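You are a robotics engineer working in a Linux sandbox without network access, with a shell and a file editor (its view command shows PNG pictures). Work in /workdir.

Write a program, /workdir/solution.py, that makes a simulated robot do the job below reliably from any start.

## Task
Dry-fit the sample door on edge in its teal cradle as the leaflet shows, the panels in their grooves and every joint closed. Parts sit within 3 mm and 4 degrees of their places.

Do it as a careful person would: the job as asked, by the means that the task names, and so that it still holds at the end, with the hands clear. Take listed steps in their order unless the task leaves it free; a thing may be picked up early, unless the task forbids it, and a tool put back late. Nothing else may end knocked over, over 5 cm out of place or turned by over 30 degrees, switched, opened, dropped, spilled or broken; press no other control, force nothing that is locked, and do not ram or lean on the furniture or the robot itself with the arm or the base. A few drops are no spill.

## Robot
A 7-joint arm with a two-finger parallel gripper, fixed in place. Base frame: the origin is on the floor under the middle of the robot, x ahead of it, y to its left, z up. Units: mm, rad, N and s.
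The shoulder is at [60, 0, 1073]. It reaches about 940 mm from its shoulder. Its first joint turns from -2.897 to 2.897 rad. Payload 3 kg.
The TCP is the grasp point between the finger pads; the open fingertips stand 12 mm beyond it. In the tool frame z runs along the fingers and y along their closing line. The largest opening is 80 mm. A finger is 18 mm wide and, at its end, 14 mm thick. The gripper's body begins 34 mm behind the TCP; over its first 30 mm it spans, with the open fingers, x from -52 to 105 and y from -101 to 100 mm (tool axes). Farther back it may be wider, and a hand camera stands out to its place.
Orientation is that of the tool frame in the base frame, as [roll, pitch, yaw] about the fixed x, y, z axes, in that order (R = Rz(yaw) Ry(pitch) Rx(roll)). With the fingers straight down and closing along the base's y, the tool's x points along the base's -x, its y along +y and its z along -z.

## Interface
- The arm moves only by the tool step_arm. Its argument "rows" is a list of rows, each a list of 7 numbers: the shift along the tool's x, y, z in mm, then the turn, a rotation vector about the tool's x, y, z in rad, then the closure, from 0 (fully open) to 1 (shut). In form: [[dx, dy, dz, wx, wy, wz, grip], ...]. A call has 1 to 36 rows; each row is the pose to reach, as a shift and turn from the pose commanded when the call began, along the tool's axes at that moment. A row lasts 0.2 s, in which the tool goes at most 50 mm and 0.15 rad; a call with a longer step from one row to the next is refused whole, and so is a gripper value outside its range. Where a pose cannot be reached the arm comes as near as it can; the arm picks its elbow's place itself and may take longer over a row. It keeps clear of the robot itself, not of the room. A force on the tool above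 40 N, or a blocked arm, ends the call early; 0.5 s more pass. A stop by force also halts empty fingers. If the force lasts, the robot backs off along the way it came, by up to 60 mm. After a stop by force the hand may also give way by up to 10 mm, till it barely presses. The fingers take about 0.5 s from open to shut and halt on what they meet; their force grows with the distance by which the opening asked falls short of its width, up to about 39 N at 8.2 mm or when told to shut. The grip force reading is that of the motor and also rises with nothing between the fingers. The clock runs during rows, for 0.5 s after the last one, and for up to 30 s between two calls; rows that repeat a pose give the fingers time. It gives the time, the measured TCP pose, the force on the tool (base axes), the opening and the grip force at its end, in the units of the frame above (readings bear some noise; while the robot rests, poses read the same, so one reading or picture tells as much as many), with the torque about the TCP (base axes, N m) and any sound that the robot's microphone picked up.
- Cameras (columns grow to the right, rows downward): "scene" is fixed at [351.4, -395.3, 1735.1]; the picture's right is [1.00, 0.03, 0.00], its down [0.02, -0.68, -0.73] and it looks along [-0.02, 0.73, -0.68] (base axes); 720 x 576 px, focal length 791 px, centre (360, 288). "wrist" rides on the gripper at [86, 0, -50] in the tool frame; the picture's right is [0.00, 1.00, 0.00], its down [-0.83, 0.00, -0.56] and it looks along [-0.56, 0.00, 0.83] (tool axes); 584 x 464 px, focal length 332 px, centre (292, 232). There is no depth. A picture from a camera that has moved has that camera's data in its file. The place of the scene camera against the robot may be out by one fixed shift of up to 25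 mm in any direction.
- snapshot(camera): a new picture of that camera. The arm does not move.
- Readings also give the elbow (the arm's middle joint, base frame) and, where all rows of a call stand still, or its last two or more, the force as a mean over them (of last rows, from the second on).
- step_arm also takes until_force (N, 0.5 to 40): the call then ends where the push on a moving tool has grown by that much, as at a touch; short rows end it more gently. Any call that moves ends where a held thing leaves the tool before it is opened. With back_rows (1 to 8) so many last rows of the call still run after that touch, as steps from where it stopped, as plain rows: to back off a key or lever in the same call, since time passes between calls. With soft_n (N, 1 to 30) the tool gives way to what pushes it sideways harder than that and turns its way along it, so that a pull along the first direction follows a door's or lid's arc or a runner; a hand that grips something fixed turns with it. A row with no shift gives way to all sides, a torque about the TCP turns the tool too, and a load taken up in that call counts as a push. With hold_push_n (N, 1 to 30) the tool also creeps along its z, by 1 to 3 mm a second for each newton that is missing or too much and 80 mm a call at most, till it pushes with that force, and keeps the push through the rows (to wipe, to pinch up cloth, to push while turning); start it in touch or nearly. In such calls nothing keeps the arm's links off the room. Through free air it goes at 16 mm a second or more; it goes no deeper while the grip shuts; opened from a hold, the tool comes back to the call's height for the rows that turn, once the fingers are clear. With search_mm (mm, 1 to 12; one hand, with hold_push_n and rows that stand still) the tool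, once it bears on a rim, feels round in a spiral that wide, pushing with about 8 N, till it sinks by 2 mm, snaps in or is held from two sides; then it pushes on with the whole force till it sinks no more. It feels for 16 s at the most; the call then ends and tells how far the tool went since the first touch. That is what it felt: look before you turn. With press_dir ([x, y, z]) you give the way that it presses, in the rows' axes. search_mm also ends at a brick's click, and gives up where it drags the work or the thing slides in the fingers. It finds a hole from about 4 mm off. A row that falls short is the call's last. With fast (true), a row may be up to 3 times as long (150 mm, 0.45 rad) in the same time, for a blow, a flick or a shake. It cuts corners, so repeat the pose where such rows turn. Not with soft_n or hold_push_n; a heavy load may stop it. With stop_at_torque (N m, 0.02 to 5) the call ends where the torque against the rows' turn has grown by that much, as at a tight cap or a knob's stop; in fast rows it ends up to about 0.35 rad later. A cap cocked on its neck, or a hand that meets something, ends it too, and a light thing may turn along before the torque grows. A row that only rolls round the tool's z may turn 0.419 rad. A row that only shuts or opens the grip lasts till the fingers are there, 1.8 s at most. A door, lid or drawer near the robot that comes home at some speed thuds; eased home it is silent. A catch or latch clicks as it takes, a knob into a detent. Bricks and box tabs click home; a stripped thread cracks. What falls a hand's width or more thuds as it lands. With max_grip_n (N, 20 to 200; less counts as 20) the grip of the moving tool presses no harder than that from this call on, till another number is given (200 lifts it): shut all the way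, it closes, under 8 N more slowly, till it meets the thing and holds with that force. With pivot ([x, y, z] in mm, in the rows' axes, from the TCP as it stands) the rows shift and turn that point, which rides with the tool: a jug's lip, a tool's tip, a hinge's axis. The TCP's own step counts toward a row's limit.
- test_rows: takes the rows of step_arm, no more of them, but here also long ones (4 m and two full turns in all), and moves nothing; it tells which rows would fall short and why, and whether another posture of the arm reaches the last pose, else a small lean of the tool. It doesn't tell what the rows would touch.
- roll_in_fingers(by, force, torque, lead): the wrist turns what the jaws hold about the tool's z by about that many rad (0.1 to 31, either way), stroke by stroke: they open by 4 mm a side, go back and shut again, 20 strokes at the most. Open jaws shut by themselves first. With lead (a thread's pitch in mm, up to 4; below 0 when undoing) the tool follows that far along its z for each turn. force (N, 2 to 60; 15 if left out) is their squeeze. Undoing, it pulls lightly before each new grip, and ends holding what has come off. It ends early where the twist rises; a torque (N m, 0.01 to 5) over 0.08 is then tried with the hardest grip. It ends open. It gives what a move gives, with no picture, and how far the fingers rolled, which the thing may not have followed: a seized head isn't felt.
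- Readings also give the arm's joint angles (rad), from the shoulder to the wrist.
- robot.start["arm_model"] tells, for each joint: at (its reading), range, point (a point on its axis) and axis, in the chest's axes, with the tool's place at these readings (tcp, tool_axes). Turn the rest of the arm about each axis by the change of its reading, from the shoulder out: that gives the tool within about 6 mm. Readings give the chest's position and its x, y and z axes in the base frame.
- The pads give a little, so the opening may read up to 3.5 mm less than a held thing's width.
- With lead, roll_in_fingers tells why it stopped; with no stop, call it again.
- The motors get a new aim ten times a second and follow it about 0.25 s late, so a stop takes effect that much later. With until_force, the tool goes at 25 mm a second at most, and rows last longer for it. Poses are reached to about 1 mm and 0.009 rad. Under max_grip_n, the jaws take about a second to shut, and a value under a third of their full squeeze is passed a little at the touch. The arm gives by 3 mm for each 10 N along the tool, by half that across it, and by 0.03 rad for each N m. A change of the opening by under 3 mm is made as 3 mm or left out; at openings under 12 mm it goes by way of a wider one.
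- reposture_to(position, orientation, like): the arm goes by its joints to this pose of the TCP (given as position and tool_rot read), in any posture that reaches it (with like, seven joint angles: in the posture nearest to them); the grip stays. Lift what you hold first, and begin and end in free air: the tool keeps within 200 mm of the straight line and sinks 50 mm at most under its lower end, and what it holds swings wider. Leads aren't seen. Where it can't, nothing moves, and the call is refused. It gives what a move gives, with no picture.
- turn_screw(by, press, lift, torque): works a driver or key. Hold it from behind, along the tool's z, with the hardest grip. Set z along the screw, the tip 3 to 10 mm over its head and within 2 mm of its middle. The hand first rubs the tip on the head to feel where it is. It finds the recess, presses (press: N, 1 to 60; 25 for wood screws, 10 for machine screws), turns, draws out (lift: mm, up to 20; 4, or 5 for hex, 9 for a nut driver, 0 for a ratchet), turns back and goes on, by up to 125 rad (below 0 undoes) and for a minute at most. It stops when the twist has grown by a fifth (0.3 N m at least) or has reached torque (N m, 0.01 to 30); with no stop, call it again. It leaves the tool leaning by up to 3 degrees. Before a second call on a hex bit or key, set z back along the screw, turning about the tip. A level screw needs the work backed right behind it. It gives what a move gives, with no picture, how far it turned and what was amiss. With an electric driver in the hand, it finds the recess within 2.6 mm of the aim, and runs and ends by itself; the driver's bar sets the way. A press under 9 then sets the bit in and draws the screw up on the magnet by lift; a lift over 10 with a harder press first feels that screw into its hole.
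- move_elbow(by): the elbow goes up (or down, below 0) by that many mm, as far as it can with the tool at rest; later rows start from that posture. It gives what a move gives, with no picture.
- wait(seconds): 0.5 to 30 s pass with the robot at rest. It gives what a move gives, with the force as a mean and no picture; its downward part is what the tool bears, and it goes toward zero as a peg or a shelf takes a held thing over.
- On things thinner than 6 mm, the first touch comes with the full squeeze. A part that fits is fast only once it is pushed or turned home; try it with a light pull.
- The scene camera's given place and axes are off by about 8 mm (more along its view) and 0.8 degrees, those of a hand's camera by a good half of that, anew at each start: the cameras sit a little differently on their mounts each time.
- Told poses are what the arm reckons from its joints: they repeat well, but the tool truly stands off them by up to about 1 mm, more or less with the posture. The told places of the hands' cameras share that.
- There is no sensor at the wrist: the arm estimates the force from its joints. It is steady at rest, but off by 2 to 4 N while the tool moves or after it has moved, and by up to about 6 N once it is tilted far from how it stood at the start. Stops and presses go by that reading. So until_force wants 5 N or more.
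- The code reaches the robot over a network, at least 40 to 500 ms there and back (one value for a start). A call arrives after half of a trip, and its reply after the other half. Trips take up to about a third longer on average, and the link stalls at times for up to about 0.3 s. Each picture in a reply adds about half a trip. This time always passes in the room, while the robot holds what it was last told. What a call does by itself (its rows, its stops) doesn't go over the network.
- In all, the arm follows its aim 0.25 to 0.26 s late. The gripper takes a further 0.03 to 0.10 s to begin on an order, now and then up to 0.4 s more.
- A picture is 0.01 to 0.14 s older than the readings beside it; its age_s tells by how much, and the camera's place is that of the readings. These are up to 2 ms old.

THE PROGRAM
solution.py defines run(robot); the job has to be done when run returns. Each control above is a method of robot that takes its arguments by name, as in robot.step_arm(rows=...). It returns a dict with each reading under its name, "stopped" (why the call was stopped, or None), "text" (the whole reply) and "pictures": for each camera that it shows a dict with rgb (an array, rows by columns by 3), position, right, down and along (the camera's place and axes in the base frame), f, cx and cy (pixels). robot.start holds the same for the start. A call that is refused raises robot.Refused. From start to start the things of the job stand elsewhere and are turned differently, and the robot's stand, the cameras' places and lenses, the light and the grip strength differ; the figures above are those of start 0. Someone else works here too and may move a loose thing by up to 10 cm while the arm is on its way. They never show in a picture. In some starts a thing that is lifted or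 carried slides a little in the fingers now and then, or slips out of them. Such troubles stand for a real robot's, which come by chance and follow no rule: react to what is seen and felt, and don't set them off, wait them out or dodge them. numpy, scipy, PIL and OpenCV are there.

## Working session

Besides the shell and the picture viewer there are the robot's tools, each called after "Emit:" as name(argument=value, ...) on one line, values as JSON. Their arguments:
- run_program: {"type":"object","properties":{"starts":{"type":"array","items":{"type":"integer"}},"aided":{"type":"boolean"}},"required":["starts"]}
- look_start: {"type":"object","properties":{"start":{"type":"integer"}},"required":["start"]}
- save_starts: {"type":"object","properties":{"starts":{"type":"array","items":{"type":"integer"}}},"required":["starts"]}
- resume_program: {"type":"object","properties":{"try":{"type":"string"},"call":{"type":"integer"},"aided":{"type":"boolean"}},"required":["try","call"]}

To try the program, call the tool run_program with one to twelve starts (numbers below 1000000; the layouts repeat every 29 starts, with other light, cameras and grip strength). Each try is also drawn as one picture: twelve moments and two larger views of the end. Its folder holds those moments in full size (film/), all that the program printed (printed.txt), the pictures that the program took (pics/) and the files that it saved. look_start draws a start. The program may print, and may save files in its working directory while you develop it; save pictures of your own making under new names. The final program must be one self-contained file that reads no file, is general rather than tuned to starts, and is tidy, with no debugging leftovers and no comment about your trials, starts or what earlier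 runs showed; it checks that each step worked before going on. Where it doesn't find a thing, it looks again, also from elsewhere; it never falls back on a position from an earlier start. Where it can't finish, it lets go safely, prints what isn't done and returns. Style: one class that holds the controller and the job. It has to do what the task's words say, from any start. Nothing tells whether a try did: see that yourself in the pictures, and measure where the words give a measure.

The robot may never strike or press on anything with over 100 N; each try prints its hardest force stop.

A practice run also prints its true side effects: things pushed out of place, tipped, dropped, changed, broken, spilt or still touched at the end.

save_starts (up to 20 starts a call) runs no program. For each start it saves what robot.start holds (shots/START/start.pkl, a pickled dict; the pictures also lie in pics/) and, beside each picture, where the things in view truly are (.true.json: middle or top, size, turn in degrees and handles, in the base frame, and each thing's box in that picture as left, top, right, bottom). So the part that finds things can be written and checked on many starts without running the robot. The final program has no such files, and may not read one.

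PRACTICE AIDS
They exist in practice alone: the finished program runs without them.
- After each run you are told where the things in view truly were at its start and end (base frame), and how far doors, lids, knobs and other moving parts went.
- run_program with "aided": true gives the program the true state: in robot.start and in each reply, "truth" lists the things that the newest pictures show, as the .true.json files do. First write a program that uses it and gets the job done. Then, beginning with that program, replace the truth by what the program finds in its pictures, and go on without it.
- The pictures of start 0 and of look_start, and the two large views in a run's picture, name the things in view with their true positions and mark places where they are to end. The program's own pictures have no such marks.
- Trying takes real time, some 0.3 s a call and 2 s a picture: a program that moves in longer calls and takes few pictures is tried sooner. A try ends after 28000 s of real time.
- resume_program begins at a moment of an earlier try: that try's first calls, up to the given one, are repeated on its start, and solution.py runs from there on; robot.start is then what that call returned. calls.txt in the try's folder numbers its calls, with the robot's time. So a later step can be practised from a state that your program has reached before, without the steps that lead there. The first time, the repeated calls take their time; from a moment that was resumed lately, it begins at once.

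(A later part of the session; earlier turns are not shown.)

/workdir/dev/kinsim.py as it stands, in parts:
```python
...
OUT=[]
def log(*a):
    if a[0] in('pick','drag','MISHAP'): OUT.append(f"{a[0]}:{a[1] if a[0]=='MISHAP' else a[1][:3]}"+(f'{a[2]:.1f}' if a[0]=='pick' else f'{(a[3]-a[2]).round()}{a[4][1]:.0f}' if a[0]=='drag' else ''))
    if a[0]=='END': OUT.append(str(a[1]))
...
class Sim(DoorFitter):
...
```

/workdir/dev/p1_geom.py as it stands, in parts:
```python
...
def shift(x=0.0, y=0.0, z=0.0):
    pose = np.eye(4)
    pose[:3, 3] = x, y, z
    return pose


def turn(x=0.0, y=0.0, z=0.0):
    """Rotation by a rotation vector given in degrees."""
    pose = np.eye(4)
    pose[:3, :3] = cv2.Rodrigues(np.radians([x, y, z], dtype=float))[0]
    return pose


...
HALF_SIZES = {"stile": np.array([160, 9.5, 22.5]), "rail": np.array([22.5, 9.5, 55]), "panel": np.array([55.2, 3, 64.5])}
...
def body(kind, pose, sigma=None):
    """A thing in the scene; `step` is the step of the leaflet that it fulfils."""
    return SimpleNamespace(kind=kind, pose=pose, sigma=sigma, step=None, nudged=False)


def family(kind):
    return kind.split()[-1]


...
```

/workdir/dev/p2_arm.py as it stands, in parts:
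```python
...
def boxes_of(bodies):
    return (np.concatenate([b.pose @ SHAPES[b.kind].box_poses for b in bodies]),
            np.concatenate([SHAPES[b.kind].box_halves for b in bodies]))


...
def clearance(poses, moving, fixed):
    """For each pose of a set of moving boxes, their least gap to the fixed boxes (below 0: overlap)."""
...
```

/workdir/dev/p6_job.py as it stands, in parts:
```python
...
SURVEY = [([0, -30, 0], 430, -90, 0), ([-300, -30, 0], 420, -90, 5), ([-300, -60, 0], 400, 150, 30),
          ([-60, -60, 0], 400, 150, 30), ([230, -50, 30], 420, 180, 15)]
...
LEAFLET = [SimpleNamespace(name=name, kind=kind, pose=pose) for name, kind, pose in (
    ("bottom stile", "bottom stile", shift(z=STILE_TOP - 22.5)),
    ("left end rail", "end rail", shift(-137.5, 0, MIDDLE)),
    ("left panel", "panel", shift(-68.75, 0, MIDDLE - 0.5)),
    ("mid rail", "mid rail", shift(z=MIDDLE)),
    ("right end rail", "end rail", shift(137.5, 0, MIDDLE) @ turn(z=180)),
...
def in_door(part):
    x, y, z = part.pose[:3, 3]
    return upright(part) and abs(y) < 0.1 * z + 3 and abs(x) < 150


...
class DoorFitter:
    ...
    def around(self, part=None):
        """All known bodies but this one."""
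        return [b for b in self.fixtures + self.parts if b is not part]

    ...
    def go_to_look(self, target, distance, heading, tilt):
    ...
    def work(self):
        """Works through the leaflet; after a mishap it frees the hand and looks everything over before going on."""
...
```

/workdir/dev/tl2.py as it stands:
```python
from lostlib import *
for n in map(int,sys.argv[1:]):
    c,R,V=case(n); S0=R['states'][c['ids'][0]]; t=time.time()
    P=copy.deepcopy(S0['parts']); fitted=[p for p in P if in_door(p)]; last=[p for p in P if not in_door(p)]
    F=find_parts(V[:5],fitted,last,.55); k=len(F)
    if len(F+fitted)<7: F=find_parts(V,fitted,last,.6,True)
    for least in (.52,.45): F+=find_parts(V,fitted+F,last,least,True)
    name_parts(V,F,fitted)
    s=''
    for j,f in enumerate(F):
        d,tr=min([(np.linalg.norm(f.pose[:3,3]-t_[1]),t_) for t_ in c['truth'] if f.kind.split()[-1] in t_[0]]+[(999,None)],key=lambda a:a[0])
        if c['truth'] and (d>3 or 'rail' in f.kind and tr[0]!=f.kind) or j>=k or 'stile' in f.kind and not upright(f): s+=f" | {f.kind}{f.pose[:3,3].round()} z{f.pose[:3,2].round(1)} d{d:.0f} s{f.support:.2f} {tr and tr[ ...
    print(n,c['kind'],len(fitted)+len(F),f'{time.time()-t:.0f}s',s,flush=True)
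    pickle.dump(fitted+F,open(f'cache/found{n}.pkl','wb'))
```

```bash
cd /workdir; cat runs/025_start158/log.txt | grep -v inspect | cut -c1-200; cat dev/p1_geom.py
```

```text
12 kit [0.78 5886] [-2.6 -1.4 -0.89 -0.62 0.15 0.17] lea[-8 182 -11]0.79
12 stock [pan[310 -60 64]0.80 pan[311 51 64]0.79 top[-0 110 22]0.88 bot[-24 -114 23]0.80 end[-266 -129 9]0.80 mid[-346 11 9]0.83 end[-205 115 10]0.76]
12 STEP bottom stile
12 pick bottom stile 0 41 [-24 -114.1 22.5] [0 0 4.5 180 0 0] [0 0 32.5] 0
15 hover bottom stile 0.89 [-0.11 -0.31 0.24 -0.03 0.05 -0] [-24.1 -114.4 22.7]
19 gap 19 30.2 [-0.9 -2 1.7]
20 lifted 19 [-0.4 -0.1 -1.2]
21 MISHAP the bottom stile slipped out of the fingers
38 stock [pan[310 -60 64]0.79 pan[310 50 64]0.82 top[0 110 22]0.87 end[-266 -129 9]0.78 mid[-346 11 9]0.83 end[-205 115 9]0.76 bot[-17 -146 9]0.74]
38 STEP bottom stile
38 pick bottom stile 0.83 72 [-16.7 -146.5 9.3] [0 6.5 -0 -26.1 -112.9 112.9] [230 -125 160] 0
41 hover bottom stile 0.85 [0 -0.02 -0.07 -0 0.02 -0.29] [-16.7 -146.4 9.3]
45 gap 45 29.6 [0.4 -0.3 1.3]
46 lifted 45 [1 -1.4 -1.2]
51 hold bottom stile 0.91 [0.03 -0.67 -0.08 0.04 0.07 -0.18] [229.7 -125.1 200.3]
53 hold bottom stile 0.89 [0.03 -0.12 -0.08 0.04 0.07 -0.1] [230.2 -125 167.9]
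55 lower [0.42 -0.24 -0.75] [0.1 -1.4 2.9] True
74 stock [pan[310 -60 65]0.81 pan[311 51 64]0.81 top[0 110 21]0.87 end[-266 -129 9]0.77 mid[-346 11 9]0.83 end[-205 115 9]0.77 bot[231 -126 160]0.85]
74 STEP bottom stile
74 pick bottom stile 3.4 41 [231.4 -125.9 160.3] [0 0 9.5 -0 -156 -0] [200 -135 22.5] 0
78 hover bottom stile 0.9 [-0 -0.73 1.1 0.55 -0.66 -0.01] [230.3 -126.6 160.3]
82 gap 19 30.1 [0.1 -2.7 2.4]
83 lifted 19 [-0.6 -2 -2.1]
91 hold bottom stile 0.89 [-0.08 -0.05 0.18 0.06 -0.01 -0.1] [200.4 -134.4 62.5]
93 hold bottom stile 0.82 [-0.07 -0.26 0.2 0.01 -0.1 -0.09] [199.8 -134.6 30.8]
95 lower [-0.02 0.04 0.92] [1.2 -3.1 2.2] True
112 stock [pan[310 -60 65]0.80 pan[310 50 64]0.81 top[-0 110 22]0.88 end[-266 -129 9]0.77 mid[-346 11 9]0.84 end[-205 115 10]0.78 bot[199 -135 23]0.84]
112 STEP bottom stile
112 pick bottom stile 0 41 [199.3 -134.6 22.5] [0 0 4.5 180 0 0] [0 0 32.5] 0
115 hover bottom stile 0.9 [0.3 0.19 -0.02 0.09 -0.18 0.02] [199 -134.8 22.5]
119 gap 19 30.3 [-2.5 -1.4 0.3]
120 lifted 19 [-0.1 0.3 -2]
125 hold bottom stile 0.88 [0.04 -0.35 0.24 -0.07 -0.45 -0.15] [-0.23 0.48 153.8]
127 hold bottom stile 0.9 [0.02 -0.2 0.05 -0.01 -0.26 -0.14] [0.02 0.39 120.4]
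129 lower [0.21 -0.31 0.34] [-2.8 -0.9 1.9] True
134 STEP left end rail
134 pick top stile 0 41 [-0.05 110.2 21.6] [0 0 4.5 180 0 0] [216 95 22.5] 0
137 hover top stile 0.86 [0.15 0.46 0.07 -0.03 0.09 0.05] [0.1 110.6 21.6]
141 gap 19 29.6 [-0.6 -1.1 1.9]
142 lifted 19 [1.2 -2 -1.9]
146 hold top stile 0.71 [-0 -0 0.05 0 0.02 -0.13] [216.6 96.3 63.4]
148 hold top stile 0.86 [-0.01 -0.42 0.07 -0.07 0.09 -0.15] [215.8 95.7 30.4]
150 lower [0.14 1.3 -0.37] [-1.5 -0.8 0.8] True
152 STEP left end rail
152 pick end rail 0.83 72 [-266.1 -128.9 9.1] [-0 6.5 -40 35.2 -35.2 84.9] [-137.5 0 110] 0
158 hover end rail 0.84 [0.12 0.83 -0.69 0.27 -0.15 0.11] [-265.4 -129.1 9.9]
162 gap 45 29.7 [1.4 1.2 1.3]
163 MISHAP the end rail slipped out of the fingers
182 stock [bot[-0 0 33]0.84 pan[311 -60 64]0.82 pan[311 50 63]0.80 top[216 96 21]0.87 end[-265 -128 9]0.78 mid[-346 11 9]0.83 end[-205 115 9]0.77]
182 STEP left end rail
182 pick end rail 2.8 60 [-264.5 -128.5 9] [0 6.5 40 104.1 104.1 -37.9] [-137.5 0 110] 0
185 hover end rail 0.72 [0.02 0.83 -0.07 0.17 -0.04 0.46] [-264.4 -128.5 9.8]
189 gap 45 30.1 [0.3 -2.8 1.9]
190 lifted 45 [-1.5 -4 -1.3]
195 hold end rail 0.79 [1.5 0.02 0.76 -0.2 0.03 0.28] [-137.5 0.31 194.3]
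197 hold end rail 0.79 [1 -0.08 0.44 -0.2 0.01 0.34] [-137.3 0.25 162.8]
199 lower [0.16 0.15 -0.21] [-0.7 -2.6 2] True
205 STEP left panel
205 pick panel 0 28 [310.8 50.4 63.4] [0 0 40.5 180 0 0] [-68.8 0 109.5] 0
207 hover panel 0.7 [-0.61 -0.32 0.16 0.12 -0.11 0.13] [310.2 50.1 63.5]
211 gap 6.1 30.1 [-0.4 0.8 1.7]
212 lifted 6.1 [-0.7 -1.4 -2.5]
216 hold panel 0.82 [-0.28 0.01 -0.14 -0.14 0.52 -0.19] [-68.2 0.79 280.4]
218 hold panel 0.78 [-0.15 -0.11 -0.18 -0.05 0.45 -0.17] [-68.4 1.1 248.2]
221 lower [-0.23 0.62 -0.55] [-0.9 -0.6 2] True
226 STEP mid rail
226 pick mid rail 4.7 60 [-346.1 11 9.3] [0 -9 -20 -39 -39 -83.7] [55 0 110] 0
230 hover mid rail 0.82 [-0.12 -1 -0.07 -0.03 0.09 0.1] [-346.1 10.9 10.3]
234 gap 0 23.4 [-0.1 1.2 1.8]
234 MISHAP the fingers missed the mid rail
253 stock [bot[-0 0 33]0.84 pan[-70 -0 109]0.80 end[-138 -0 110]0.78 pan[310 -60 64]0.80 top[216 96 21]0.84 end[-205 115 9]0.79 mid[-373 67 9]0.83]
253 STEP mid rail
253 pick mid rail 1.7 72 [-372.9 67.4 9.3] [0 -9 -40 -35.2 -35.2 -84.9] [55 0 110] 0
257 hover mid rail 0.85 [0.18 -0.94 -0.06 -0.44 -0.05 0.29] [-372.7 67.4 10.2]
261 gap 45 30.7 [0.1 0.8 2.4]
262 lifted 45 [0.1 -0.1 -0.9]
265 MISHAP the mid rail slipped out of the fingers
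283 stock [bot[-0 0 33]0.84 pan[-70 -0 109]0.80 end[-138 0 110]0.78 pan[311 -60 64]0.80 top[216 96 21]0.84 end[-205 115 9]0.79 mid[-393 76 9]0.81]
283 STEP mid rail
283 pick mid rail 2.7 72 [-392.9 75.7 9.4] [-0 9 -30 39 -39 83.7] [55 0 110] 0
286 hover mid rail 0.74 [-0.36 0.43 0.05 0.37 0.18 -0.01] [-392.8 76 9.8]
290 gap 44.6 29.8 [0.5 0.4 0.9]
291 lifted 44.6 [-0.6 0.4 -1.4]
298 hold mid rail 0.88 [1.1 -0.55 0.56 0.31 -0.45 -0.13] [55.7 0.9 159.8]
300 hold mid rail 0.85 [0.74 -0.73 0.11 0.27 -0.87 0.02] [54.9 0.26 128.6]
302 lower [-0.18 0.1 0.18] [0.8 -0.4 0.4] True
310 STEP mid rail
310 pick mid rail 0 41 [55.5 -0.25 109.9] [0 0 37 180 0 0] [0 0 110] 0
312 hover mid rail 0.79 [0.08 0.2 0.09 0 0.11 -0.46] [55.6 -0.05 110]
316 gap 19 29.7 [0.4 0.7 1.4]
317 lifted 18.6 [1 -0.9 -2.4]
322 hold mid rail 0.51 [0.3 -0.04 0.13 -0.16 -0.42 -0.07] [1.1 0.52 279.1]
324 hold mid rail 0.44 [0.11 -0.22 0.09 -0.13 -0.2 -0.09] [0.68 0.53 246.5]
327 lower [0.84 0.53 13.8] [-0.9 -1.9 1.1] True
330 lower [0.14 0.25 13.6] [-1.9 -2.4 1.2] True
333 lower [1.2 1 14] [0 0 1] True
336 lower [0.68 0.12 14.1] [0.3 -0.9 1.8] True
339 lower [1.3 0.24 14] [0.2 -0.7 1.3] True
342 lower [1.5 -0.26 13.8] [-1.7 -0.5 1.6] True
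345 lower [1.3 1.4 13.9] [1.4 -1.5 1.7] True
348 lower [2.1 0.78 13.9] [-0.9 -0.1 1.9] True
353 STEP right end rail
353 pick end rail 4.2 72 [-204.7 115.4 9.2] [-0 9 -30 80.2 -80.2 61.5] [0 -118 9.5] 0
357 hover end rail 0.92 [0.75 0.62 -0.1 0.28 0.09 1.2] [-205.3 114.9 9.8]
361 gap 44.5 30.3 [0 -2.3 -0.2]
362 lifted 44.5 [0.4 -0.2 0.1]
368 hold end rail 0.84 [0.62 0.01 0.2 -0.09 0.03 -0.61] [-0.94 -117.6 49.7]
370 hold end rail 0.84 [1 0.27 0.32 -0.14 0.1 -0.61] [-0.2 -117.5 17.3]
372 lower [-0.2 0.69 0.19] [-0.6 -0.4 1.2] True
378 STEP right end rail
378 pick end rail 1.3 72 [0 -118 9.5] [-0 6.5 -40 39 -39 83.7] [137.5 0 110] 0
382 hover end rail 0.77 [0.44 0.23 0.87 -0.08 0.18 0.19] [-0.44 -117.1 9.7]
386 gap 45 30.3 [-0.2 -1 1.4]
387 lifted 45 [-1.6 -1.4 -0.6]
394 hold end rail 0.86 [0.06 -0.18 -0.12 -0.38 0.1 0.13] [137.4 -0.79 194.8]
396 hold end rail 0.86 [0.32 0.25 -0.14 -0.52 -0.45 0.26] [137.4 -0.12 161.7]
398 lower [-0.62 -0.26 -0.51] [-1.1 -0.9 3] True
404 STEP right panel
404 pick panel 0 28 [310.5 -60.3 63.9] [0 0 40.5 180 0 0] [68.8 0 109.5] 0
406 hover panel 0.76 [-0.52 0.18 0.28 -0.2 0.08 0.13] [310 -60.1 64.2]
410 gap 6.1 29.9 [-1.2 -3.4 3.2]
411 MISHAP the panel slipped out of the fingers
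428 stock [bot[-0 0 33]0.84 pan[-69 -0 109]0.80 end[-138 -0 110]0.78 end[136 -0 110]0.79 mid[1 -0 110]0.81 top[216 96 21]0.84 pan[320 -60 64]0.80]
428 STEP right panel
428 pick panel 0 28 [319.6 -60.4 64.2] [0 0 40.5 180 0 0] [68.8 0 109.5] 0
430 hover panel 0.76 [0.02 0.19 0.21 -0.29 -0.02 0.24] [319.6 -60.3 64.4]
434 gap 6.1 29.7 [0.8 -0.7 0.5]
435 lifted 6.1 [1.5 -1.3 -0.4]
440 hold panel 0.77 [-0.02 0.24 -0 -0.07 0.17 -0.24] [69.7 -0.03 280]
442 hold panel 0.57 [0.1 -0.51 0.06 -0.09 0.15 -0.16] [68.8 0.82 247.2]
445 lower [-0.07 1 1] [-1.1 -1.8 -0.7] True
450 STEP top stile
450 pick top stile 0 41 [216 96.2 20.8] [0 0 4.5 180 0 0] [0 0 187.5] 0
454 hover top stile 0.77 [-0.36 -0.21 0.36 -0.09 0.2 -0.05] [215.6 96 21.1]
458 gap 19 29.9 [1.2 -0.4 2]
459 lifted 19 [-1.1 -1.5 -2.1]
464 hold top stile 0.95 [-0.04 -0.06 -0.17 -0.02 0.55 -0.09] [-0.45 0.67 239.5]
466 hold top stile 0.82 [-0.02 0.2 0.09 0.04 0.27 -0.08] [-0.19 -0.02 205.4]
468 lower [-0.38 0.67 -0.41] [-1.3 -1.5 1.8] True
473 END  5
"""Dry-fits the sample door in its cradle, in the order of the leaflet.

Poses are 4x4 matrices in mm. The kit frame has its origin on the board under the middle of the
cradle, x along the door (to the right, seen from the robot), y away from the robot and z up.
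The frames of the parts lie as the kit frame does when the part stands in the door.
"""
from contextlib import suppress
from functools import cache
from itertools import islice, product, takewhile
from types import SimpleNamespace

import cv2
import numpy as np
from scipy.sparse.csgraph import dijkstra
from scipy.spatial import ConvexHull
from scipy.spatial.transform import Rotation


# ---------------------------------------------------------------- poses

def shift(x=0.0, y=0.0, z=0.0):
    pose = np.eye(4)
    pose[:3, 3] = x, y, z
    return pose


def turn(x=0.0, y=0.0, z=0.0):
    """Rotation by a rotation vector given in degrees."""
    pose = np.eye(4)
    pose[:3, :3] = cv2.Rodrigues(np.radians([x, y, z], dtype=float))[0]
    return pose


def from_twist(twist):
    return shift(*twist[:3]) @ turn(*np.degrees(twist[3:]))


def to_twist(pose):
    return np.r_[pose[:3, 3], Rotation.from_matrix(pose[:3, :3]).as_rotvec()]


def inv(pose):
    return np.linalg.inv(pose)


def apply(pose, points):
    return np.asarray(points, float) @ pose[:3, :3].T + pose[:3, 3]


def apart(a, b):
    """Distance in mm and angle in degrees between two poses."""
    twist = to_twist(inv(a) @ b)
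    return np.linalg.norm(twist[:3]), np.degrees(np.linalg.norm(twist[3:]))


# ---------------------------------------------------------------- shapes

def prism(outline, low, high, axis):
    """Corners and edges of an outline drawn out along an axis."""
    n = len(outline)
    corners = np.array([np.insert(np.array(p, float), axis, t) for t in (low, high) for p in outline])
    pairs = [(k + i, k + (i + 1) % n) for k in (0, n) for i in range(n)] + [(i, i + n) for i in range(n)]
    return corners, corners[np.array(pairs)]


def block(x0, x1, y0, y1, z0, z1):
    return prism([(y0, z0), (y1, z0), (y1, z1), (y0, z1)], x0, x1, 0)


def tongue(x0, x1, heights):
    """Corners and edges of a 6 mm plate through these heights; at its tips it is chamfered."""
    rings = np.array([[(x1 - inset, y, z), (x0 + inset, y, z), (x0 + inset, -y, z), (x1 - inset, -y, z)]
                      for z in heights for inset, y in [(3, 1.8) if abs(z) > 62 else (0, 3)]], float)
    pairs = (rings[[0, -1]], np.roll(rings[[0, -1]], 1, 1)), (rings[:-1], rings[1:])
    return rings.reshape(-1, 3), np.concatenate([np.stack(pair, 2).reshape(-1, 2, 3) for pair in pairs])


def make_shape(prisms, spacing=3.0):
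    """Points along the edges for fitting, hull planes for hiding and boxes for keeping clear."""
    points, directions, numbers = [], [], []
    for number, (a, b) in enumerate(np.concatenate([edges for _, edges in prisms])):
        length = np.linalg.norm(b - a)
        n = int(min(length / spacing, 12 + length / (3 * spacing)))
        points += [a + (b - a) * (i + 0.5) / n for i in range(n)]
        directions += [(b - a) / length] * n
        numbers += [number] * n
    bounds = np.array([(corners.min(0), corners.max(0)) for corners, _ in prisms])
    return SimpleNamespace(
        points=np.array(points), directions=np.array(directions), numbers=np.array(numbers),
        corners=[corners for corners, _ in prisms],
        hulls=[np.unique(ConvexHull(corners).equations.round(5), axis=0) for corners, _ in prisms],
        box_poses=np.array([shift(*middle) for middle in bounds.mean(1)]),
        box_halves=(bounds[:, 1] - bounds[:, 0]) / 2)


def grooved_outline(low_groove, high_groove, mouth):
    """Section (width, thickness) of a stile or rail."""
    plain = [(22.5, -9.5), (22.5, 9.5)]
    grooved = [(22.5, -9.5), (22.5, -mouth), (12.5, -3.3), (12.5, 3.3), (22.5, mouth), (22.5, 9.5)]
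    return (grooved if high_groove else plain) + [(-w, -t) for w, t in (grooved if low_groove else plain)]


def stile_shape(groove_up, ends_only=False):
    corners, edges = prism([(t, w) for w, t in grooved_outline(not groove_up, groove_up, 4.45)], -160, 160, 0)
    return make_shape([(corners, edges[edges[:, 0, 0] == edges[:, 1, 0]] if ends_only else edges)], 2.0)


def rail_shape(two_grooves):
    tenons = [tongue(-12.5 if two_grooves else -22.5, 12.5, end * np.array([55, 61.5, 64.5])) for end in (-1, 1)]
    return make_shape([prism(grooved_outline(two_grooves, True, 3.3), -55, 55, 2)] + tenons)


def slots(places, half_length, height):
    return [block(x - half_length, x + half_length, y + side * 3.3, y + side * 18, 0, height)
            for x, y in places for side in (-1, 1)]


def cradle():
    prisms = [block(-185, 185, -45, 45, 0, CRADLE_FLOOR)]
    for end in (-1, 1):
        prisms.append(prism([(end * 160.6, CRADLE_FLOOR), (end * 178, CRADLE_FLOOR), (end * 178, 90),
                             (end * 166.6, 90), (end * 160.6, 69)], -16, 16, 1))
        for side in (-1, 1):
            prisms.append(prism([(side * 10.2, CRADLE_FLOOR), (side * 24, CRADLE_FLOOR), (side * 24, 34),
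                                 (side * 13, 34)], end * 95, end * 160, 0))
    return prisms


def leaflet_shape():
    """The sheet leans back by 30 degrees from its foot."""
    shape = make_shape([prism([(0, 0), (1, 0), (153.5, 264), (152.5, 264)], -210, 210, 0)])
    shape.box_poses, shape.box_halves = np.array([turn(x=-30) @ shift(z=152.5)]), np.array([[210, 0.5, 152.5]])
    return shape


def finger_shape(gap):
    outlines = ([(0, 11), (14, 11), (14, -6), (0, -6)], [(8, -6), (15, -3), (26, -22), (26, -36), (18, -36), (18, -22)])
    return make_shape([prism([(side * (gap / 2 + y), z) for y, z in outline], -9.5, 9.5, 0)
                       for side in (-1, 1) for outline in outlines])


def pad_shape():
    """The straight edges that the hand camera sees of the open fingers' dark pads."""
    right = np.array([[(8.65, 42, 9.5), (8.65, 48, 9.5)], [(8.65, 49.4, -4.6), (8.65, 49.4, 7.5)],
                      [(-8.65, 42, -5.65), (-8.65, 47.5, -5.65)], [(-7, 48.45, -5.65), (7, 48.45, -5.65)]])
    edges = np.concatenate([right, right * [1, -1, 1]])
    shape = make_shape([(edges.reshape(-1, 3), edges)], 0.6)
    shape.hulls = []
    return shape


CRADLE_FLOOR = 10.0
STILE_TOP = CRADLE_FLOOR + 45
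MIDDLE = STILE_TOP + 55
HOLDER_HEIGHT = 11.0
PARTS = {"stile": 2, "rail": 3, "panel": 2}
HALF_SIZES = {"stile": np.array([160, 9.5, 22.5]), "rail": np.array([22.5, 9.5, 55]), "panel": np.array([55.2, 3, 64.5])}
HALF_TURNS = [np.eye(4), turn(z=180), turn(x=180), turn(y=180)]
RAIL_HOLDERS = [(-270, -60), (-360, -60), (-270, 50)]
PANEL_STANDS = [(310, -60), (310, 50)]
BOARD = [block(-440, 440, -160, 160, -12, 0)]
SLOTS = slots(RAIL_HOLDERS, 29.6, HOLDER_HEIGHT) + slots(PANEL_STANDS, 49.3, 33)
SHAPES = {
    "kit": make_shape(BOARD + cradle() + SLOTS),
    "board": make_shape(BOARD),
    "cradle": make_shape(cradle()),
    "slots": make_shape(SLOTS),
    "pads": pad_shape(),
    "table": make_shape([block(-900, 900, -300, 700, -60, -12)]),
    "leaflet": leaflet_shape(),
    "bottom stile": stile_shape(True),
    "top stile": stile_shape(False),
    "stile ends": stile_shape(False, ends_only=True),
    "end rail": rail_shape(False),
    "mid rail": rail_shape(True),
    "rail": make_shape([block(-22.5, 22.5, -9.5, 9.5, -55, 55), block(-12.5, 12.5, -2.5, 2.5, -64, 64)]),
    "panel": make_shape([tongue(-55.2, 55.2, (-64.5, -61.5, 61.5, 64.5))], 1.0),
}


def body(kind, pose, sigma=None):
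    """A thing in the scene; `step` is the step of the leaflet that it fulfils."""
    return SimpleNamespace(kind=kind, pose=pose, sigma=sigma, step=None, nudged=False)


def family(kind):
    return kind.split()[-1]


def upright(part):
    return part.pose[2, 2] > 0.9


def same_poses(kind, pose):
    """The poses in which a part looks the same as in this one."""
    turns = HALF_TURNS[:2] if "stile" in kind else HALF_TURNS[::2] if kind == "end rail" else HALF_TURNS
    return [pose @ half_turn for half_turn in turns]


def top_up(part):
    """Of the poses that look the same, gives a part the one that is most upright."""
    part.pose = max(same_poses(part.kind, part.pose), key=lambda pose: pose[2, 2])
```

```bash
cd /workdir/dev; cat rsim.py; cat ds.py; cat slips2.py; python slips2.py 019 022 025 2>&1 | tail -40
```

```text
from kinsim import *
import kinsim, lib, re
from lostlib import case
def log2(*a):
    if a[0]=='pick': OUT.append(f"{a[1][:3]}{a[2]:.1f}"+(f"/{a[7]:.0f}°" if a[7]>1 else '')+f">{a[6][0]:.0f},{a[6][1]:.0f},{a[6][2]:.0f}"*int(abs(a[6][1])>1))
    else: kinsim.log(*a)
lib.log=log2; lib.MOST_MISHAPS=0
def load_case(n):
    c,R,V=case(n); S=R['states'][c['ids'][0]]
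    f=Sim(0); f.arm=arm_model(R['start']); f.frame=S['frame']; f.fixtures=[KIT,TABLE]+S['leaflet']; f.q=S['joints']; f.note.__func__; f.T=forward(f.arm,f.q[None])[0][0]; f.aim=f.T
    f.parts=pickle.load(open(f'cache/found{n}.pkl','rb'))
    for p in f.parts: p.step=next((t for t in LEAFLET if in_place(p,t)),None)
    return c,f
if __name__=='__main__':
  for n in map(int,sys.argv[1:]):
    c,f=load_case(n); OUT.clear(); t=time.time()
    odd=[f"{p.kind[:3]}{p.pose[:3,3].round().astype(int).tolist()}up{p.pose[2,:3].round(1).tolist()}" for p in f.parts if not upright(p) and ('rail' not in p.kind or abs(p.pose[2,1])<.9)]
    f.work()
    print(n,len(f.parts),f'{time.time()-t:.0f}s',' '.join(odd).replace(', ',','),'|',' '.join(OUT).replace('pan0.0','p').replace('mid0.0','m').replace('top0.0','t').replace('end0.0','e'),flush=True)
from lib import *
import replay as RP, copy, re, lib
lib.log=lambda *a:0
def rec(run): return pickle.load(open(RP.rundir(run)+'/rec.pkl','rb'))
def view_of(R,i):
    S=R['states'][i]; p=RP.decode(R['calls'][i-1][2])['pictures']['wrist']
    v=make_view(p,S['frame'],S['tool'],S['gap'],S['mount']); v.error=S['error']; v.camera=v.told@v.error@v.mount
    return v
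def truth_of(R,i,frame):
    t=R['calls'][i-1][2].get('truth') or []; t=t['things'] if isinstance(t,dict) else t
    return truth(dict(truth=t),frame)
def fitter(R,i):
    S=copy.deepcopy(R['states'][i]); f=DoorFitter.__new__(DoorFitter)
    f.__dict__.update(DoorFitter(SimpleNamespace(start=R['start'])).__dict__)
    j=i-1
    while isinstance(R['calls'][j][2],str) or 'position' not in R['calls'][j][2]: j-=1
    f.reading=R['calls'][j][2]
    for k in 'frame mount parts held errand gripped in_hand aim bias closure'.split(): setattr(f,k,S.get(k))
    f.fixtures=[KIT,TABLE]+S['leaflet']
    for p in f.parts:
        if p.step: p.step=next(s for s in LEAFLET if s.name==p.step.name)
    return f
def runs(*pre): return [os.path.basename(d) for a in pre for d in sorted(glob.glob(f'/workdir/runs/{a}*'))]
from ds import *
for run in runs(*sys.argv[1:]):
    try: L=open(f'/workdir/runs/{run}/log.txt').read().split('\n')
    except: continue
    S=[i for i,l in enumerate(L) if 'slipped' in l]
    if not S: continue
    R=rec(run)
    if not R.get('states'): continue
    frame=list(R['states'].values())[0]['frame']
    for i in S:
        n=int(L[i].split()[0]); g=[int(l.split()[0]) for l in L[:i] if ' gap ' in l][-1]
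        pk=[l for l in L[:i] if ' pick ' in l][-1]
        pos=lambda c: apply(inv(frame),c[2]['position']).round().astype(int).tolist()
        C=[c for c in R['calls'][:n] if not isinstance(c[2],str) and 'position' in c[2]]
        st=[l for l in L[i:] if ' stock ' in l]
        kind=L[i].split()[3][:3]
        print(run[:3],run[9:],n,kind,'cost',re.search(r'[a-z] ([0-9.]+) ',pk[5:]).group(1),'call+',n-g,C[-1][0][:4],pos(C[-2]),pos(C[-1]),f"t {C[-2][2]['time_s']-R['calls'][g-1][2]['time_s']:.1f}-{C[-1][2]['time_s']-R['calls'][g-1][2]['time_s']:.1f}",'->',' '.join(x for x in re.findall(r'[a-z]{3}\[[^]]*\]',st[0]) if x[:3]==kind) if st else '')
019 100 19 bot cost 0 call+ 2 step [-24, -113, 67] [-24, -114, 130] t 1.7-2.9 -> 
019 104 45 top cost 2.9 call+ 3 repo [2, 110, 130] [164, 106, 190] t 3.0-4.4 -> top[149 112 20]
019 104 227 mid cost 0 call+ 1 step [55, -1, 147] [55, -1, 196] t 0.0-2.1 -> mid[56 -0 110]
019 105 43 top cost 0.75 call+ 1 step [0, 110, 36] [-1, 111, 77] t 0.0-1.9 -> top[0 110 21]
019 105 195 end cost 3.2 call+ 2 step [-200, 87, 60] [-200, 87, 148] t 1.9-3.6 -> end[-138 -0 110] end[-205 87 9]
019 105 223 end cost 2.2 call+ 3 repo [-205, 87, 131] [-136, 82, 199] t 3.8-7.5 -> end[-138 -0 110] end[-142 85 10]
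022 112 44 top cost 0 call+ 2 step [1, 109, 67] [0, 109, 130] t 1.9-3.2 -> top[1 110 21]
022 112 69 top cost 0 call+ 1 step [1, 109, 24] [1, 109, 67] t 0.0-1.9 -> top[1 109 21]
022 112 232 end cost 3.3 call+ 2 step [-222, 102, 57] [-221, 102, 130] t 1.7-3.1 -> end[-138 -0 110] end[-227 104 9]
025 153 225 pan cost 0 call+ 1 step [311, -60, 106] [310, -59, 165] t 0.0-2.2 -> pan[-70 -0 109] pan[319 -60 65]
025 153 249 pan cost 0 call+ 1 step [319, -60, 106] [319, -59, 160] t 0.0-2.0 -> pan[-70 -0 109] pan[318 -60 65]
025 155 44 top cost 0 call+ 3 repo [-1, 110, 101] [188, 103, 135] t 2.8-4.3 -> top[151 112 22]
025 155 224 end cost 4.7 call+ 1 step [-345, -121, 19] [-345, -121, 49] t 0.0-1.4 -> end[-138 0 110] end[-390 -105 10]
025 156 47 top cost 0.42 call+ 6 step [216, 95, 72] [216, 95, 58] t 7.0-8.8 -> top[218 96 21]
025 156 168 end cost 1 call+ 3 repo [-410, -181, 100] [-308, -30, 165] t 2.7-4.7 -> end[-138 -0 110] end[-339 -3 17]
025 156 198 end cost 0 call+ 2 step [-334, -42, 67] [-334, -42, 71] t 1.7-2.3 -> end[-138 -0 110] end[-338 -7 17]
025 156 226 end cost 0 call+ 1 step [-330, -46, 27] [-330, -45, 61] t 0.0-1.5 -> end[-137 -0 110] end[-338 -9 17]
025 156 305 top cost 0 call+ 4 repo [184, 83, 208] [45, 31, 254] t 4.3-6.1 -> top[48 39 31]
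025 158 21 bot cost 0 call+ 2 step [-24, -114, 67] [-24, -114, 100] t 2.1-3.7 -> bot[-17 -146 9]
025 158 163 end cost 0.83 call+ 1 step [-226, -129, 16] [-225, -129, 56] t 0.0-1.9 -> end[-265 -128 9] end[-205 115 9]
025 158 265 mid cost 1.7 call+ 4 repo [-343, 38, 115] [-357, 67, 150] t 34.7-37.3 -> mid[-393 76 9]
025 158 411 pan cost 0 call+ 1 step [310, -61, 105] [310, -60, 162] t 0.0-2.4 -> pan[-69 -0 109] pan[320 -60 64]
025 159 67 end cost 0 call+ 4 repo [-252, -38, 232] [-225, -28, 232] t 8.1-9.6 -> end[-366 125 9] end[-289 14 17]
```

```bash
cd /workdir/dev; cat p2_arm.py; cat kinsim.py
```

```text
# ---------------------------------------------------------------- kinematics

LEAST_ROOM = 0.1
ELBOW_LIMIT = -30.0     # the arm stops for its own body when the elbow goes farther back


def arm_model(start):
    model = start["arm_model"]
    chest = shift(*start["chest position"])
    chest[:3, :3] = np.array(start["chest axes"]).T
    tool = shift(*model["tcp"])
    tool[:3, :3] = Rotation.from_matrix(np.array(model["tool_axes"]).T).as_matrix()
    axes = np.array(model["axis"]) @ chest[:3, :3].T
    axes /= np.linalg.norm(axes, axis=1, keepdims=True)
    low, high = np.array(model["range"]).T
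    return SimpleNamespace(at=np.array(model["at"]), low=low, high=high, points=apply(chest, model["point"]),
                           axes=axes, cross=np.array([np.cross(np.eye(3), a) for a in axes]), tool=chest @ tool)


def forward(arm, joints):
    """Tool poses, joint points and joint axes for rows of joint angles."""
    chain = np.tile(np.eye(4), (len(joints), 1, 1))
    points, axes = [], []
    for j, cross in enumerate(arm.cross):
        points.append(chain[:, :3, :3] @ arm.points[j] + chain[:, :3, 3])
        axes.append(chain[:, :3, :3] @ arm.axes[j])
        angle = (joints[:, j] - arm.at[j])[:, None, None]
        chain[:, :3, :3] = chain[:, :3, :3] @ (np.eye(3) + np.sin(angle) * cross + (1 - np.cos(angle)) * cross @ cross)
        chain[:, :3, 3] = points[-1] - chain[:, :3, :3] @ arm.points[j]
    return chain @ arm.tool, np.stack(points, 1), np.stack(axes, 1)


def solve_joints(arm, poses, joints, steps=40, relax=0.3):
    """Damped least squares that also eases away from the joint limits; gives joints and which ones arrived."""
    for step in range(steps):
        tool, points, axes = forward(arm, joints)
        spin = Rotation.from_matrix(poses[..., :3, :3] @ tool[:, :3, :3].transpose(0, 2, 1)).as_rotvec()
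        error = np.c_[(poses[..., :3, 3] - tool[:, :3, 3]) / 300, spin][..., None]
        jac_t = np.concatenate([np.cross(axes, tool[:, None, :3, 3] - points) / 300, axes], 2)
        jac = jac_t.transpose(0, 2, 1)
        ease = np.exp((arm.low - joints) / 0.25) - np.exp((joints - arm.high) / 0.25)
        ease[:, 2] -= 0.15 * joints[:, 2]
        ease[:, 4] -= 0.03 * joints[:, 4]
        forwards = np.cross(axes[:, :3], points[:, 3:4] - points[:, :3])[..., 0] / 300
        ease[:, :3] += forwards * np.minimum(np.exp((ELBOW_LIMIT - points[:, 3:4, 0]) / 60), 2)
        ease = ease[..., None] * relax * (step < steps - 8)
        change = (jac_t @ np.linalg.solve(jac @ jac_t + 1e-3 * np.eye(6), error - jac @ ease) + ease)[..., 0]
        change /= np.maximum(1, np.abs(change).max(1, keepdims=True) / 0.4)
        joints = np.clip(joints + change, arm.low, arm.high)
    return joints, np.linalg.norm(error[..., 0], axis=1) < 0.002


def joint_room(arm, joints):
    """The least distance to a joint limit, the stretched elbow or the robot's body, in rad.

    With the wrist nearly straight its rolling joints swing wide, so they need more room.
    """
    room = np.minimum(joints - arm.low, arm.high - joints)
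    room[:, [4, 6]] -= 0.5 * np.exp(-(joints[:, 5:6] / 0.3) ** 2)
    elbow = (forward(arm, joints)[1][:, 2:4, 0] - ELBOW_LIMIT) / 200
    return np.c_[room, joints[:, 3] - 0.45, elbow + [0.1, 0]].min(1)


def postures(arm, pose, near):
    """Elbow-up joint angles that reach the pose, the roomiest and closest to `near` first."""
    reach = pose[:3, 3] - arm.points[0]
    heading = np.arctan2(reach[1], reach[0])
    seeds = [near] + [[heading - 0.8 * swing, 0.5, swing, 1.8, twist, 0.8 - abs(twist) / 4, roll]
                      for swing, twist, roll in product((-1.0, 0.0, 1.0), (0.0, 2.2, -2.2), (-2.6, -0.8, 1.0))]
    joints, arrived = solve_joints(arm, pose, np.array(seeds))
    room = joint_room(arm, joints)
    heights = forward(arm, joints)[1][:, :, 2]
    elbow_up = (heights[:, 3] > (heights[:, 1] + heights[:, 5]) / 2 + 20) & (np.abs(joints[:, 2]) < 1.6)
    cost = 0.06 * np.abs(joints - near).sum(1) - 3 * np.minimum(room, 0.5) + 0.1 * np.abs(joints[:, 4])
    return [joints[i] for i in np.argsort(cost) if arrived[i] and elbow_up[i] and room[i] > LEAST_ROOM]


# ---------------------------------------------------------------- keeping clear

def boxes(bounds):
    """Poses and half sizes of boxes given as (x0, x1, y0, y1, z0, z1)."""
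    bounds = np.array(bounds, float).reshape(-1, 3, 2)
    return np.array([shift(*middle) for middle in bounds.mean(2)]), np.ptp(bounds, axis=2) / 2


def boxes_of(bodies):
    return (np.concatenate([b.pose @ SHAPES[b.kind].box_poses for b in bodies]),
            np.concatenate([SHAPES[b.kind].box_halves for b in bodies]))


def finger_boxes(gap):
    steps = [(0, 14, -6, 11.5), (4, 21, -14, -6), (8, 26, -36, -14)]
    return boxes([(-9, 9, side * (gap / 2 + y0), side * (gap / 2 + y1), z0, z1)
                  for side in (-1, 1) for y0, y1, z0, z1 in steps])


def hand_boxes():
    poses, halves = boxes([(-21, 21, -101, 101, -50, -34), (-26, 26, -101, 101, -70, -50),
                           (-31, 31, -102, 102, -108, -70), (-52, -28, -17, 17, -84, -44),
                           (30, 90, -13, 13, -105, -70), (-65, 65, -65, 65, -230, -108)])
    return np.concatenate([poses, [shift(91, 0, -66) @ turn(y=-34)]]), np.concatenate([halves, [[14, 14, 14]]])


def clearance(poses, moving, fixed):
    """For each pose of a set of moving boxes, their least gap to the fixed boxes (below 0: overlap)."""
    (own, a), (others, b) = moving, fixed
    relative = inv(others) @ (np.reshape(poses, (-1, 1, 4, 4)) @ own)[:, :, None]
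    rot, t = relative[..., :3, :3], relative[..., :3, 3:]
    size, a, b = np.abs(rot), a[:, None, None, :], b[:, :, None]
    faces = np.maximum(np.abs(t[..., 0]) - b[..., 0] - (size * a).sum(-1),
                       np.abs((rot * t).sum(-2)) - a[..., 0, :] - (size * b).sum(-2))
    one, two = [1, 2, 0], [2, 0, 1]
    edges = (np.abs(t[..., two, :] * rot[..., one, :] - t[..., one, :] * rot[..., two, :])
             - b[..., one, :] * size[..., two, :] - b[..., two, :] * size[..., one, :]
             - a[..., one] * size[..., two] - a[..., two] * size[..., one]) / np.sqrt(np.maximum(1 - rot ** 2, 1e-4))
    return np.maximum(faces.max(-1), np.where(size < 0.999, edges, -np.inf).max((-1, -2))).min((1, 2))


def gap_between(bodies, others):
    return clearance(np.eye(4), boxes_of(bodies), boxes_of(others))[0]


def link_clearance(points, fixed):
    """The same for the forearm and the wrist, given the joint points of each posture."""
    balls = np.stack([points[:, 3], (points[:, 3] + points[:, 5]) / 2, points[:, 5]], 1)
    local = np.einsum("mij,nkj->nkmi", inv(fixed[0])[:, :3], np.dstack([balls, np.ones(balls.shape[:2])]))
    return np.linalg.norm(np.maximum(np.abs(local) - fixed[1], 0), axis=-1).min((1, 2)) - 70
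from lib import *
import copy
LY=pickle.load(open('cache/layouts.pkl','rb'))
OUT=[]
def log(*a):
    if a[0] in('pick','drag','MISHAP'): OUT.append(f"{a[0]}:{a[1] if a[0]=='MISHAP' else a[1][:3]}"+(f'{a[2]:.1f}' if a[0]=='pick' else f'{(a[3]-a[2]).round()}{a[4][1]:.0f}' if a[0]=='drag' else ''))
    if a[0]=='END': OUT.append(str(a[1]))
import lib; lib.log=log; lib.print=lambda *a,**k:0
class Sim(DoorFitter):
    def __init__(s,lay):
        kit,B,L,arm,q0=copy.deepcopy(LY[lay])
        s.arm=arm; s.frame=kit; s.q=q0; s.T=forward(arm,q0[None])[0][0]; s.aim=s.T; s.bias=np.eye(4); s.closure=0; s.g=80
        s.fixtures=[KIT,TABLE,L]; s.parts=B; s.go_to=None; s.held=None; s.misses=[]; s.reading={'stopped':None,'grip_force':0,'force':0}; s.n=0
    tool=property(lambda s:inv(s.frame)@s.T); joints=property(lambda s:s.q); gap=property(lambda s:s.g)
    def find_kit(s): s.go_to_look(*SURVEY[-1])
    def survey(s): pass
    def look(s): return None
    def hover(s,plan):
        s.set_fingers(80); s.travel(shift(*HOVER*plan.start.way)@plan.part.pose@plan.grasp.pose,plan.start.joints); s.misses.append(np.eye(4)); s.set_fingers(plan.grasp.opening)
    def check_hold(s): return True
    def inspect(s):
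        s.g=80; s.go_to_look(*FRONT)
        for p in s.parts: p.step=next((t for t in LEAFLET if in_place(p,t)),None)
        return True
    def note(s):
        s.aim=s.T
        if s.held: s.held.pose=s.tool@s.in_hand
    def glide(s,goal,pace=25,touch=None):
        q=s.q[None]
        T0=s.T; tw=to_twist(inv(T0)@s.frame@goal)
        for k in (.25,.5,.75,1):
            q,ok=solve_joints(s.arm,T0@from_twist(tw*k),q,20,.1)
        if not ok[0]: OUT.append('SHORT')
        s.q=q[0]; s.T=s.frame@goal; s.note(); return touch==7
    def swing(s,j,splits=0): s.n+=1; s.q=j; s.T=forward(s.arm,j[None])[0][0]; s.note()
    def set_fingers(s,o): s.g=o if o else s.w
    def pick(s,plan): s.w=plan.grasp.width; super().pick(plan)
    def lower(s,pose): s.glide(s.tool_for(pose)); return 0
if __name__=='__main__':
  for lay in map(int,sys.argv[1:]) if len(sys.argv)>1 else range(29):
    OUT.clear(); t=time.time(); f=Sim(lay)
    f.go_to_look(*SURVEY[-1])
    try: f.work()
    except Mishap as m: OUT.append('FAIL')
    print(lay,round(time.time()-t),f.n,' '.join(OUT).replace('pick:',''),flush=True)
```

```bash
cd /workdir/dev; cat > near.py <<'P'
from kinsim import *
import kinsim, lib
def log2(*a):
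    if a[0]=='pick': OUT.append(f"{a[1][:3]}{a[2]:.1f}"+f">{a[6][0]:.0f},{a[6][1]:.0f},{a[6][2]:.0f}"*int(abs(a[6][1])>1))
    else: kinsim.log(*a)
lib.log=log2; lib.MOST_MISHAPS=0
def rest(kind,pose,others):
    zs=np.arange(0,60,0.5)
    g=clearance([shift(z=z)@pose for z in zs],boxes_of([body(kind,np.eye(4))]),boxes_of(others))
    return zs[g<-0.1].max(initial=-.5)+.5
def sample(n,kind='top stile'):
    r=np.random.default_rng(n); f=Sim(int(r.integers(29)))
    f.parts=[body(s.kind,s.pose) for s in LEAFLET[:-1]]
    for p,s in zip(f.parts,LEAFLET): p.step=s
    while True:
        roll=r.choice([0,90,-90,180],p=[.25,.35,.35,.05]); h=22.5 if roll%180==0 else 9.5
        pose=shift(r.uniform(-40,180),r.choice([-1,1],p=[.35,.65])*r.uniform(30,125),h)@turn(z=r.normal(0,8)+180*r.integers(2))@turn(x=roll)
        z=rest(kind,pose,f.around())
        if z<11 and (z<1 or h<10 or abs(pose[1,3])<45): break
    f.parts.append(body(kind,shift(z=z)@pose))
    f.go_to_look(*SURVEY[-1])
    return f,roll
class Fall(Exception): pass
def settle(self):
    for p in self.parts:
        if not in_door(p):
            h=np.abs(p.pose[2,:3])@HALF_SIZES[family(p.kind)]
            p.pose=shift(z=h-p.pose[2,3])@p.pose
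            p.pose=shift(z=rest(p.kind,p.pose,self.around(p)))@p.pose
Sim.survey=settle
if __name__=='__main__':
  for n in map(int,sys.argv[1:]):
    f,roll=sample(n); OUT.clear(); t=time.time(); p=f.parts[-1].pose.copy()
    f.work()
    print(n,f'{time.time()-t:.0f}s',p[:3,3].round().astype(int).tolist(),'yaw',round(np.degrees(np.arctan(p[1,0]/p[0,0]))),'roll',roll,'|',' '.join(OUT),flush=True)
P
pkill -f tl2.py; (timeout 500 python near.py $(seq 0 2 38) > n1.txt 2>&1 & timeout 500 python near.py $(seq 1 2 39) > n2.txt 2>&1; wait); cat n1.txt n2.txt | sort -n | cut -c1-200
```

```text
0 45s [-31, -107, 10] yaw 3 roll 90 | top4.7>216,95,10 top0.8>0,-120,160 top3.4>200,-135,22 top0.0 
1 39s [5, -101, 10] yaw -2 roll 90 | drag:top[-18. -18.   0.]0 top0.8>230,-125,160 top3.4>216,95,22 top0.0 
2 5s [-28, -92, 22] yaw 8 roll 0 | drag:top[-18. -18.   0.]0 top0.8 
3 10s [89, 121, 10] yaw 4 roll 90 | MISHAP:no top stile can be gripped top stile
4 9s [-2, 82, 10] yaw 2 roll -90 | MISHAP:no top stile can be gripped top stile
5 48s [-30, -125, 10] yaw 2 roll 90 | top0.8>230,-125,160 top4.8>216,95,22 MISHAP:no clear way was found top stile
6 11s [41, 124, 10] yaw -1 roll 90 | MISHAP:no top stile can be gripped top stile
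7 2s [141, 74, 22] yaw 4 roll 0 | top9.7 
8 17s [30, 113, 22] yaw -2 roll 180 | MISHAP:no top stile can be gripped top stile
9 9s [93, 98, 10] yaw -4 roll 90 | MISHAP:no top stile can be gripped top stile
10 33s [145, 121, 10] yaw -6 roll -90 | drag:top[25.  0.  0.]0 top1.8>-230,-125,160 top3.4>-230,105,22 top0.0 
11 1s [-11, 89, 22] yaw 13 roll 0 | top13.0 
12 11s [-15, 112, 10] yaw 0 roll -90 | MISHAP:no top stile can be gripped top stile
13 12s [-39, 124, 10] yaw 3 roll -90 | MISHAP:no top stile can be gripped top stile
14 48s [115, 91, 20] yaw 10 roll 90 | drag:top[25.  0.  0.]0 top4.8>200,-135,10 top0.8>380,-125,160 top3.4>200,-135,22 top0.0 
15 39s [36, -84, 10] yaw -4 roll -90 | drag:top[-35. -35.   0.]0 top0.8>230,-125,160 top3.4>-230,105,22 top1.5 
16 14s [-19, -89, 10] yaw -3 roll 90 | drag:top[ -0. -25.   0.]0 top1.3>230,-125,160 top3.4>200,-135,22 top0.0 
17 37s [73, -90, 20] yaw -9 roll -90 | drag:top[-18. -18.   0.]0 top3.2>200,-135,10 top0.8>230,-125,160 top3.4>200,-135,22 top0.0 
18 31s [22, -122, 10] yaw 7 roll -90 | top0.8>-230,-125,160 top3.4>-230,105,22 top0.0 
19 17s [79, -117, 10] yaw -6 roll -90 | top1.7>380,-125,160 top4.2>200,-135,22 top0.0 
20 10s [-13, 69, 20] yaw -4 roll 90 | MISHAP:no top stile can be gripped top stile
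21 35s [116, -90, 10] yaw -6 roll -90 | drag:top[-35. -35.   0.]0 top0.8>-230,-125,160 top3.4>-230,105,22 top1.2 
22 35s [33, -106, 10] yaw -7 roll 90 | top3.7>200,-135,10 top0.8>230,-125,160 top3.4>-230,105,22 top0.0 
23 4s [8, 75, 22] yaw 2 roll 0 | MISHAP:no top stile can be gripped top stile
24 9s [86, 84, 10] yaw -2 roll 90 | MISHAP:no top stile can be gripped top stile
25 8s [21, 66, 20] yaw 1 roll -90 | MISHAP:no top stile can be gripped top stile
26 6s [-25, 107, 22] yaw -3 roll 0 | MISHAP:no top stile can be gripped top stile
27 3s [-13, -118, 10] yaw -1 roll 90 | top0.8>230,-125,160 top3.4>200,-135,22 top0.0 
28 68s [169, 105, 10] yaw 8 roll -90 | top3.7>216,95,10 top0.8>230,-125,160 top4.8>216,95,22 MISHAP:no clear way was found top stile
29 8s [-34, 120, 10] yaw 7 roll 90 | MISHAP:no top stile can be gripped top stile
30 34s [-20, 104, 20] yaw 19 roll 90 | drag:top[25.  0.  0.]0 top0.8>-230,-125,160 top3.4>216,95,22 top0.8 
31 9s [108, 94, 22] yaw 2 roll 0 | drag:top[50.  0.  0.]0 top5.5 
32 25s [43, -95, 20] yaw -15 roll 90 | top3.8>230,-125,160 top3.4>-230,105,22 top0.0 
33 29s [79, -79, 20] yaw -9 roll -90 | drag:top[-35. -35.   0.]0 top1.7>230,-125,160 top3.4>-230,105,22 top0.0 
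34 9s [13, 76, 10] yaw -2 roll -90 | MISHAP:no top stile can be gripped top stile
35 24s [160, 116, 10] yaw 3 roll 90 | top3.7>216,95,10 top0.8>230,-125,160 top3.4>200,-135,22 top0.0 
36 29s [157, 95, 10] yaw 1 roll 90 | top2.8>-380,-125,160 top3.4>-230,105,22 top0.0 
37 10s [-25, 60, 20] yaw 4 roll -90 | MISHAP:no top stile can be gripped top stile
38 1s [118, 119, 22] yaw 7 roll 0 | top1.5 
39 23s [-10, -85, 10] yaw 3 roll 90 | drag:top[-35. -35.   0.]0 top0.8>230,-125,160 top3.4>-230,105,22 top1.2 
```

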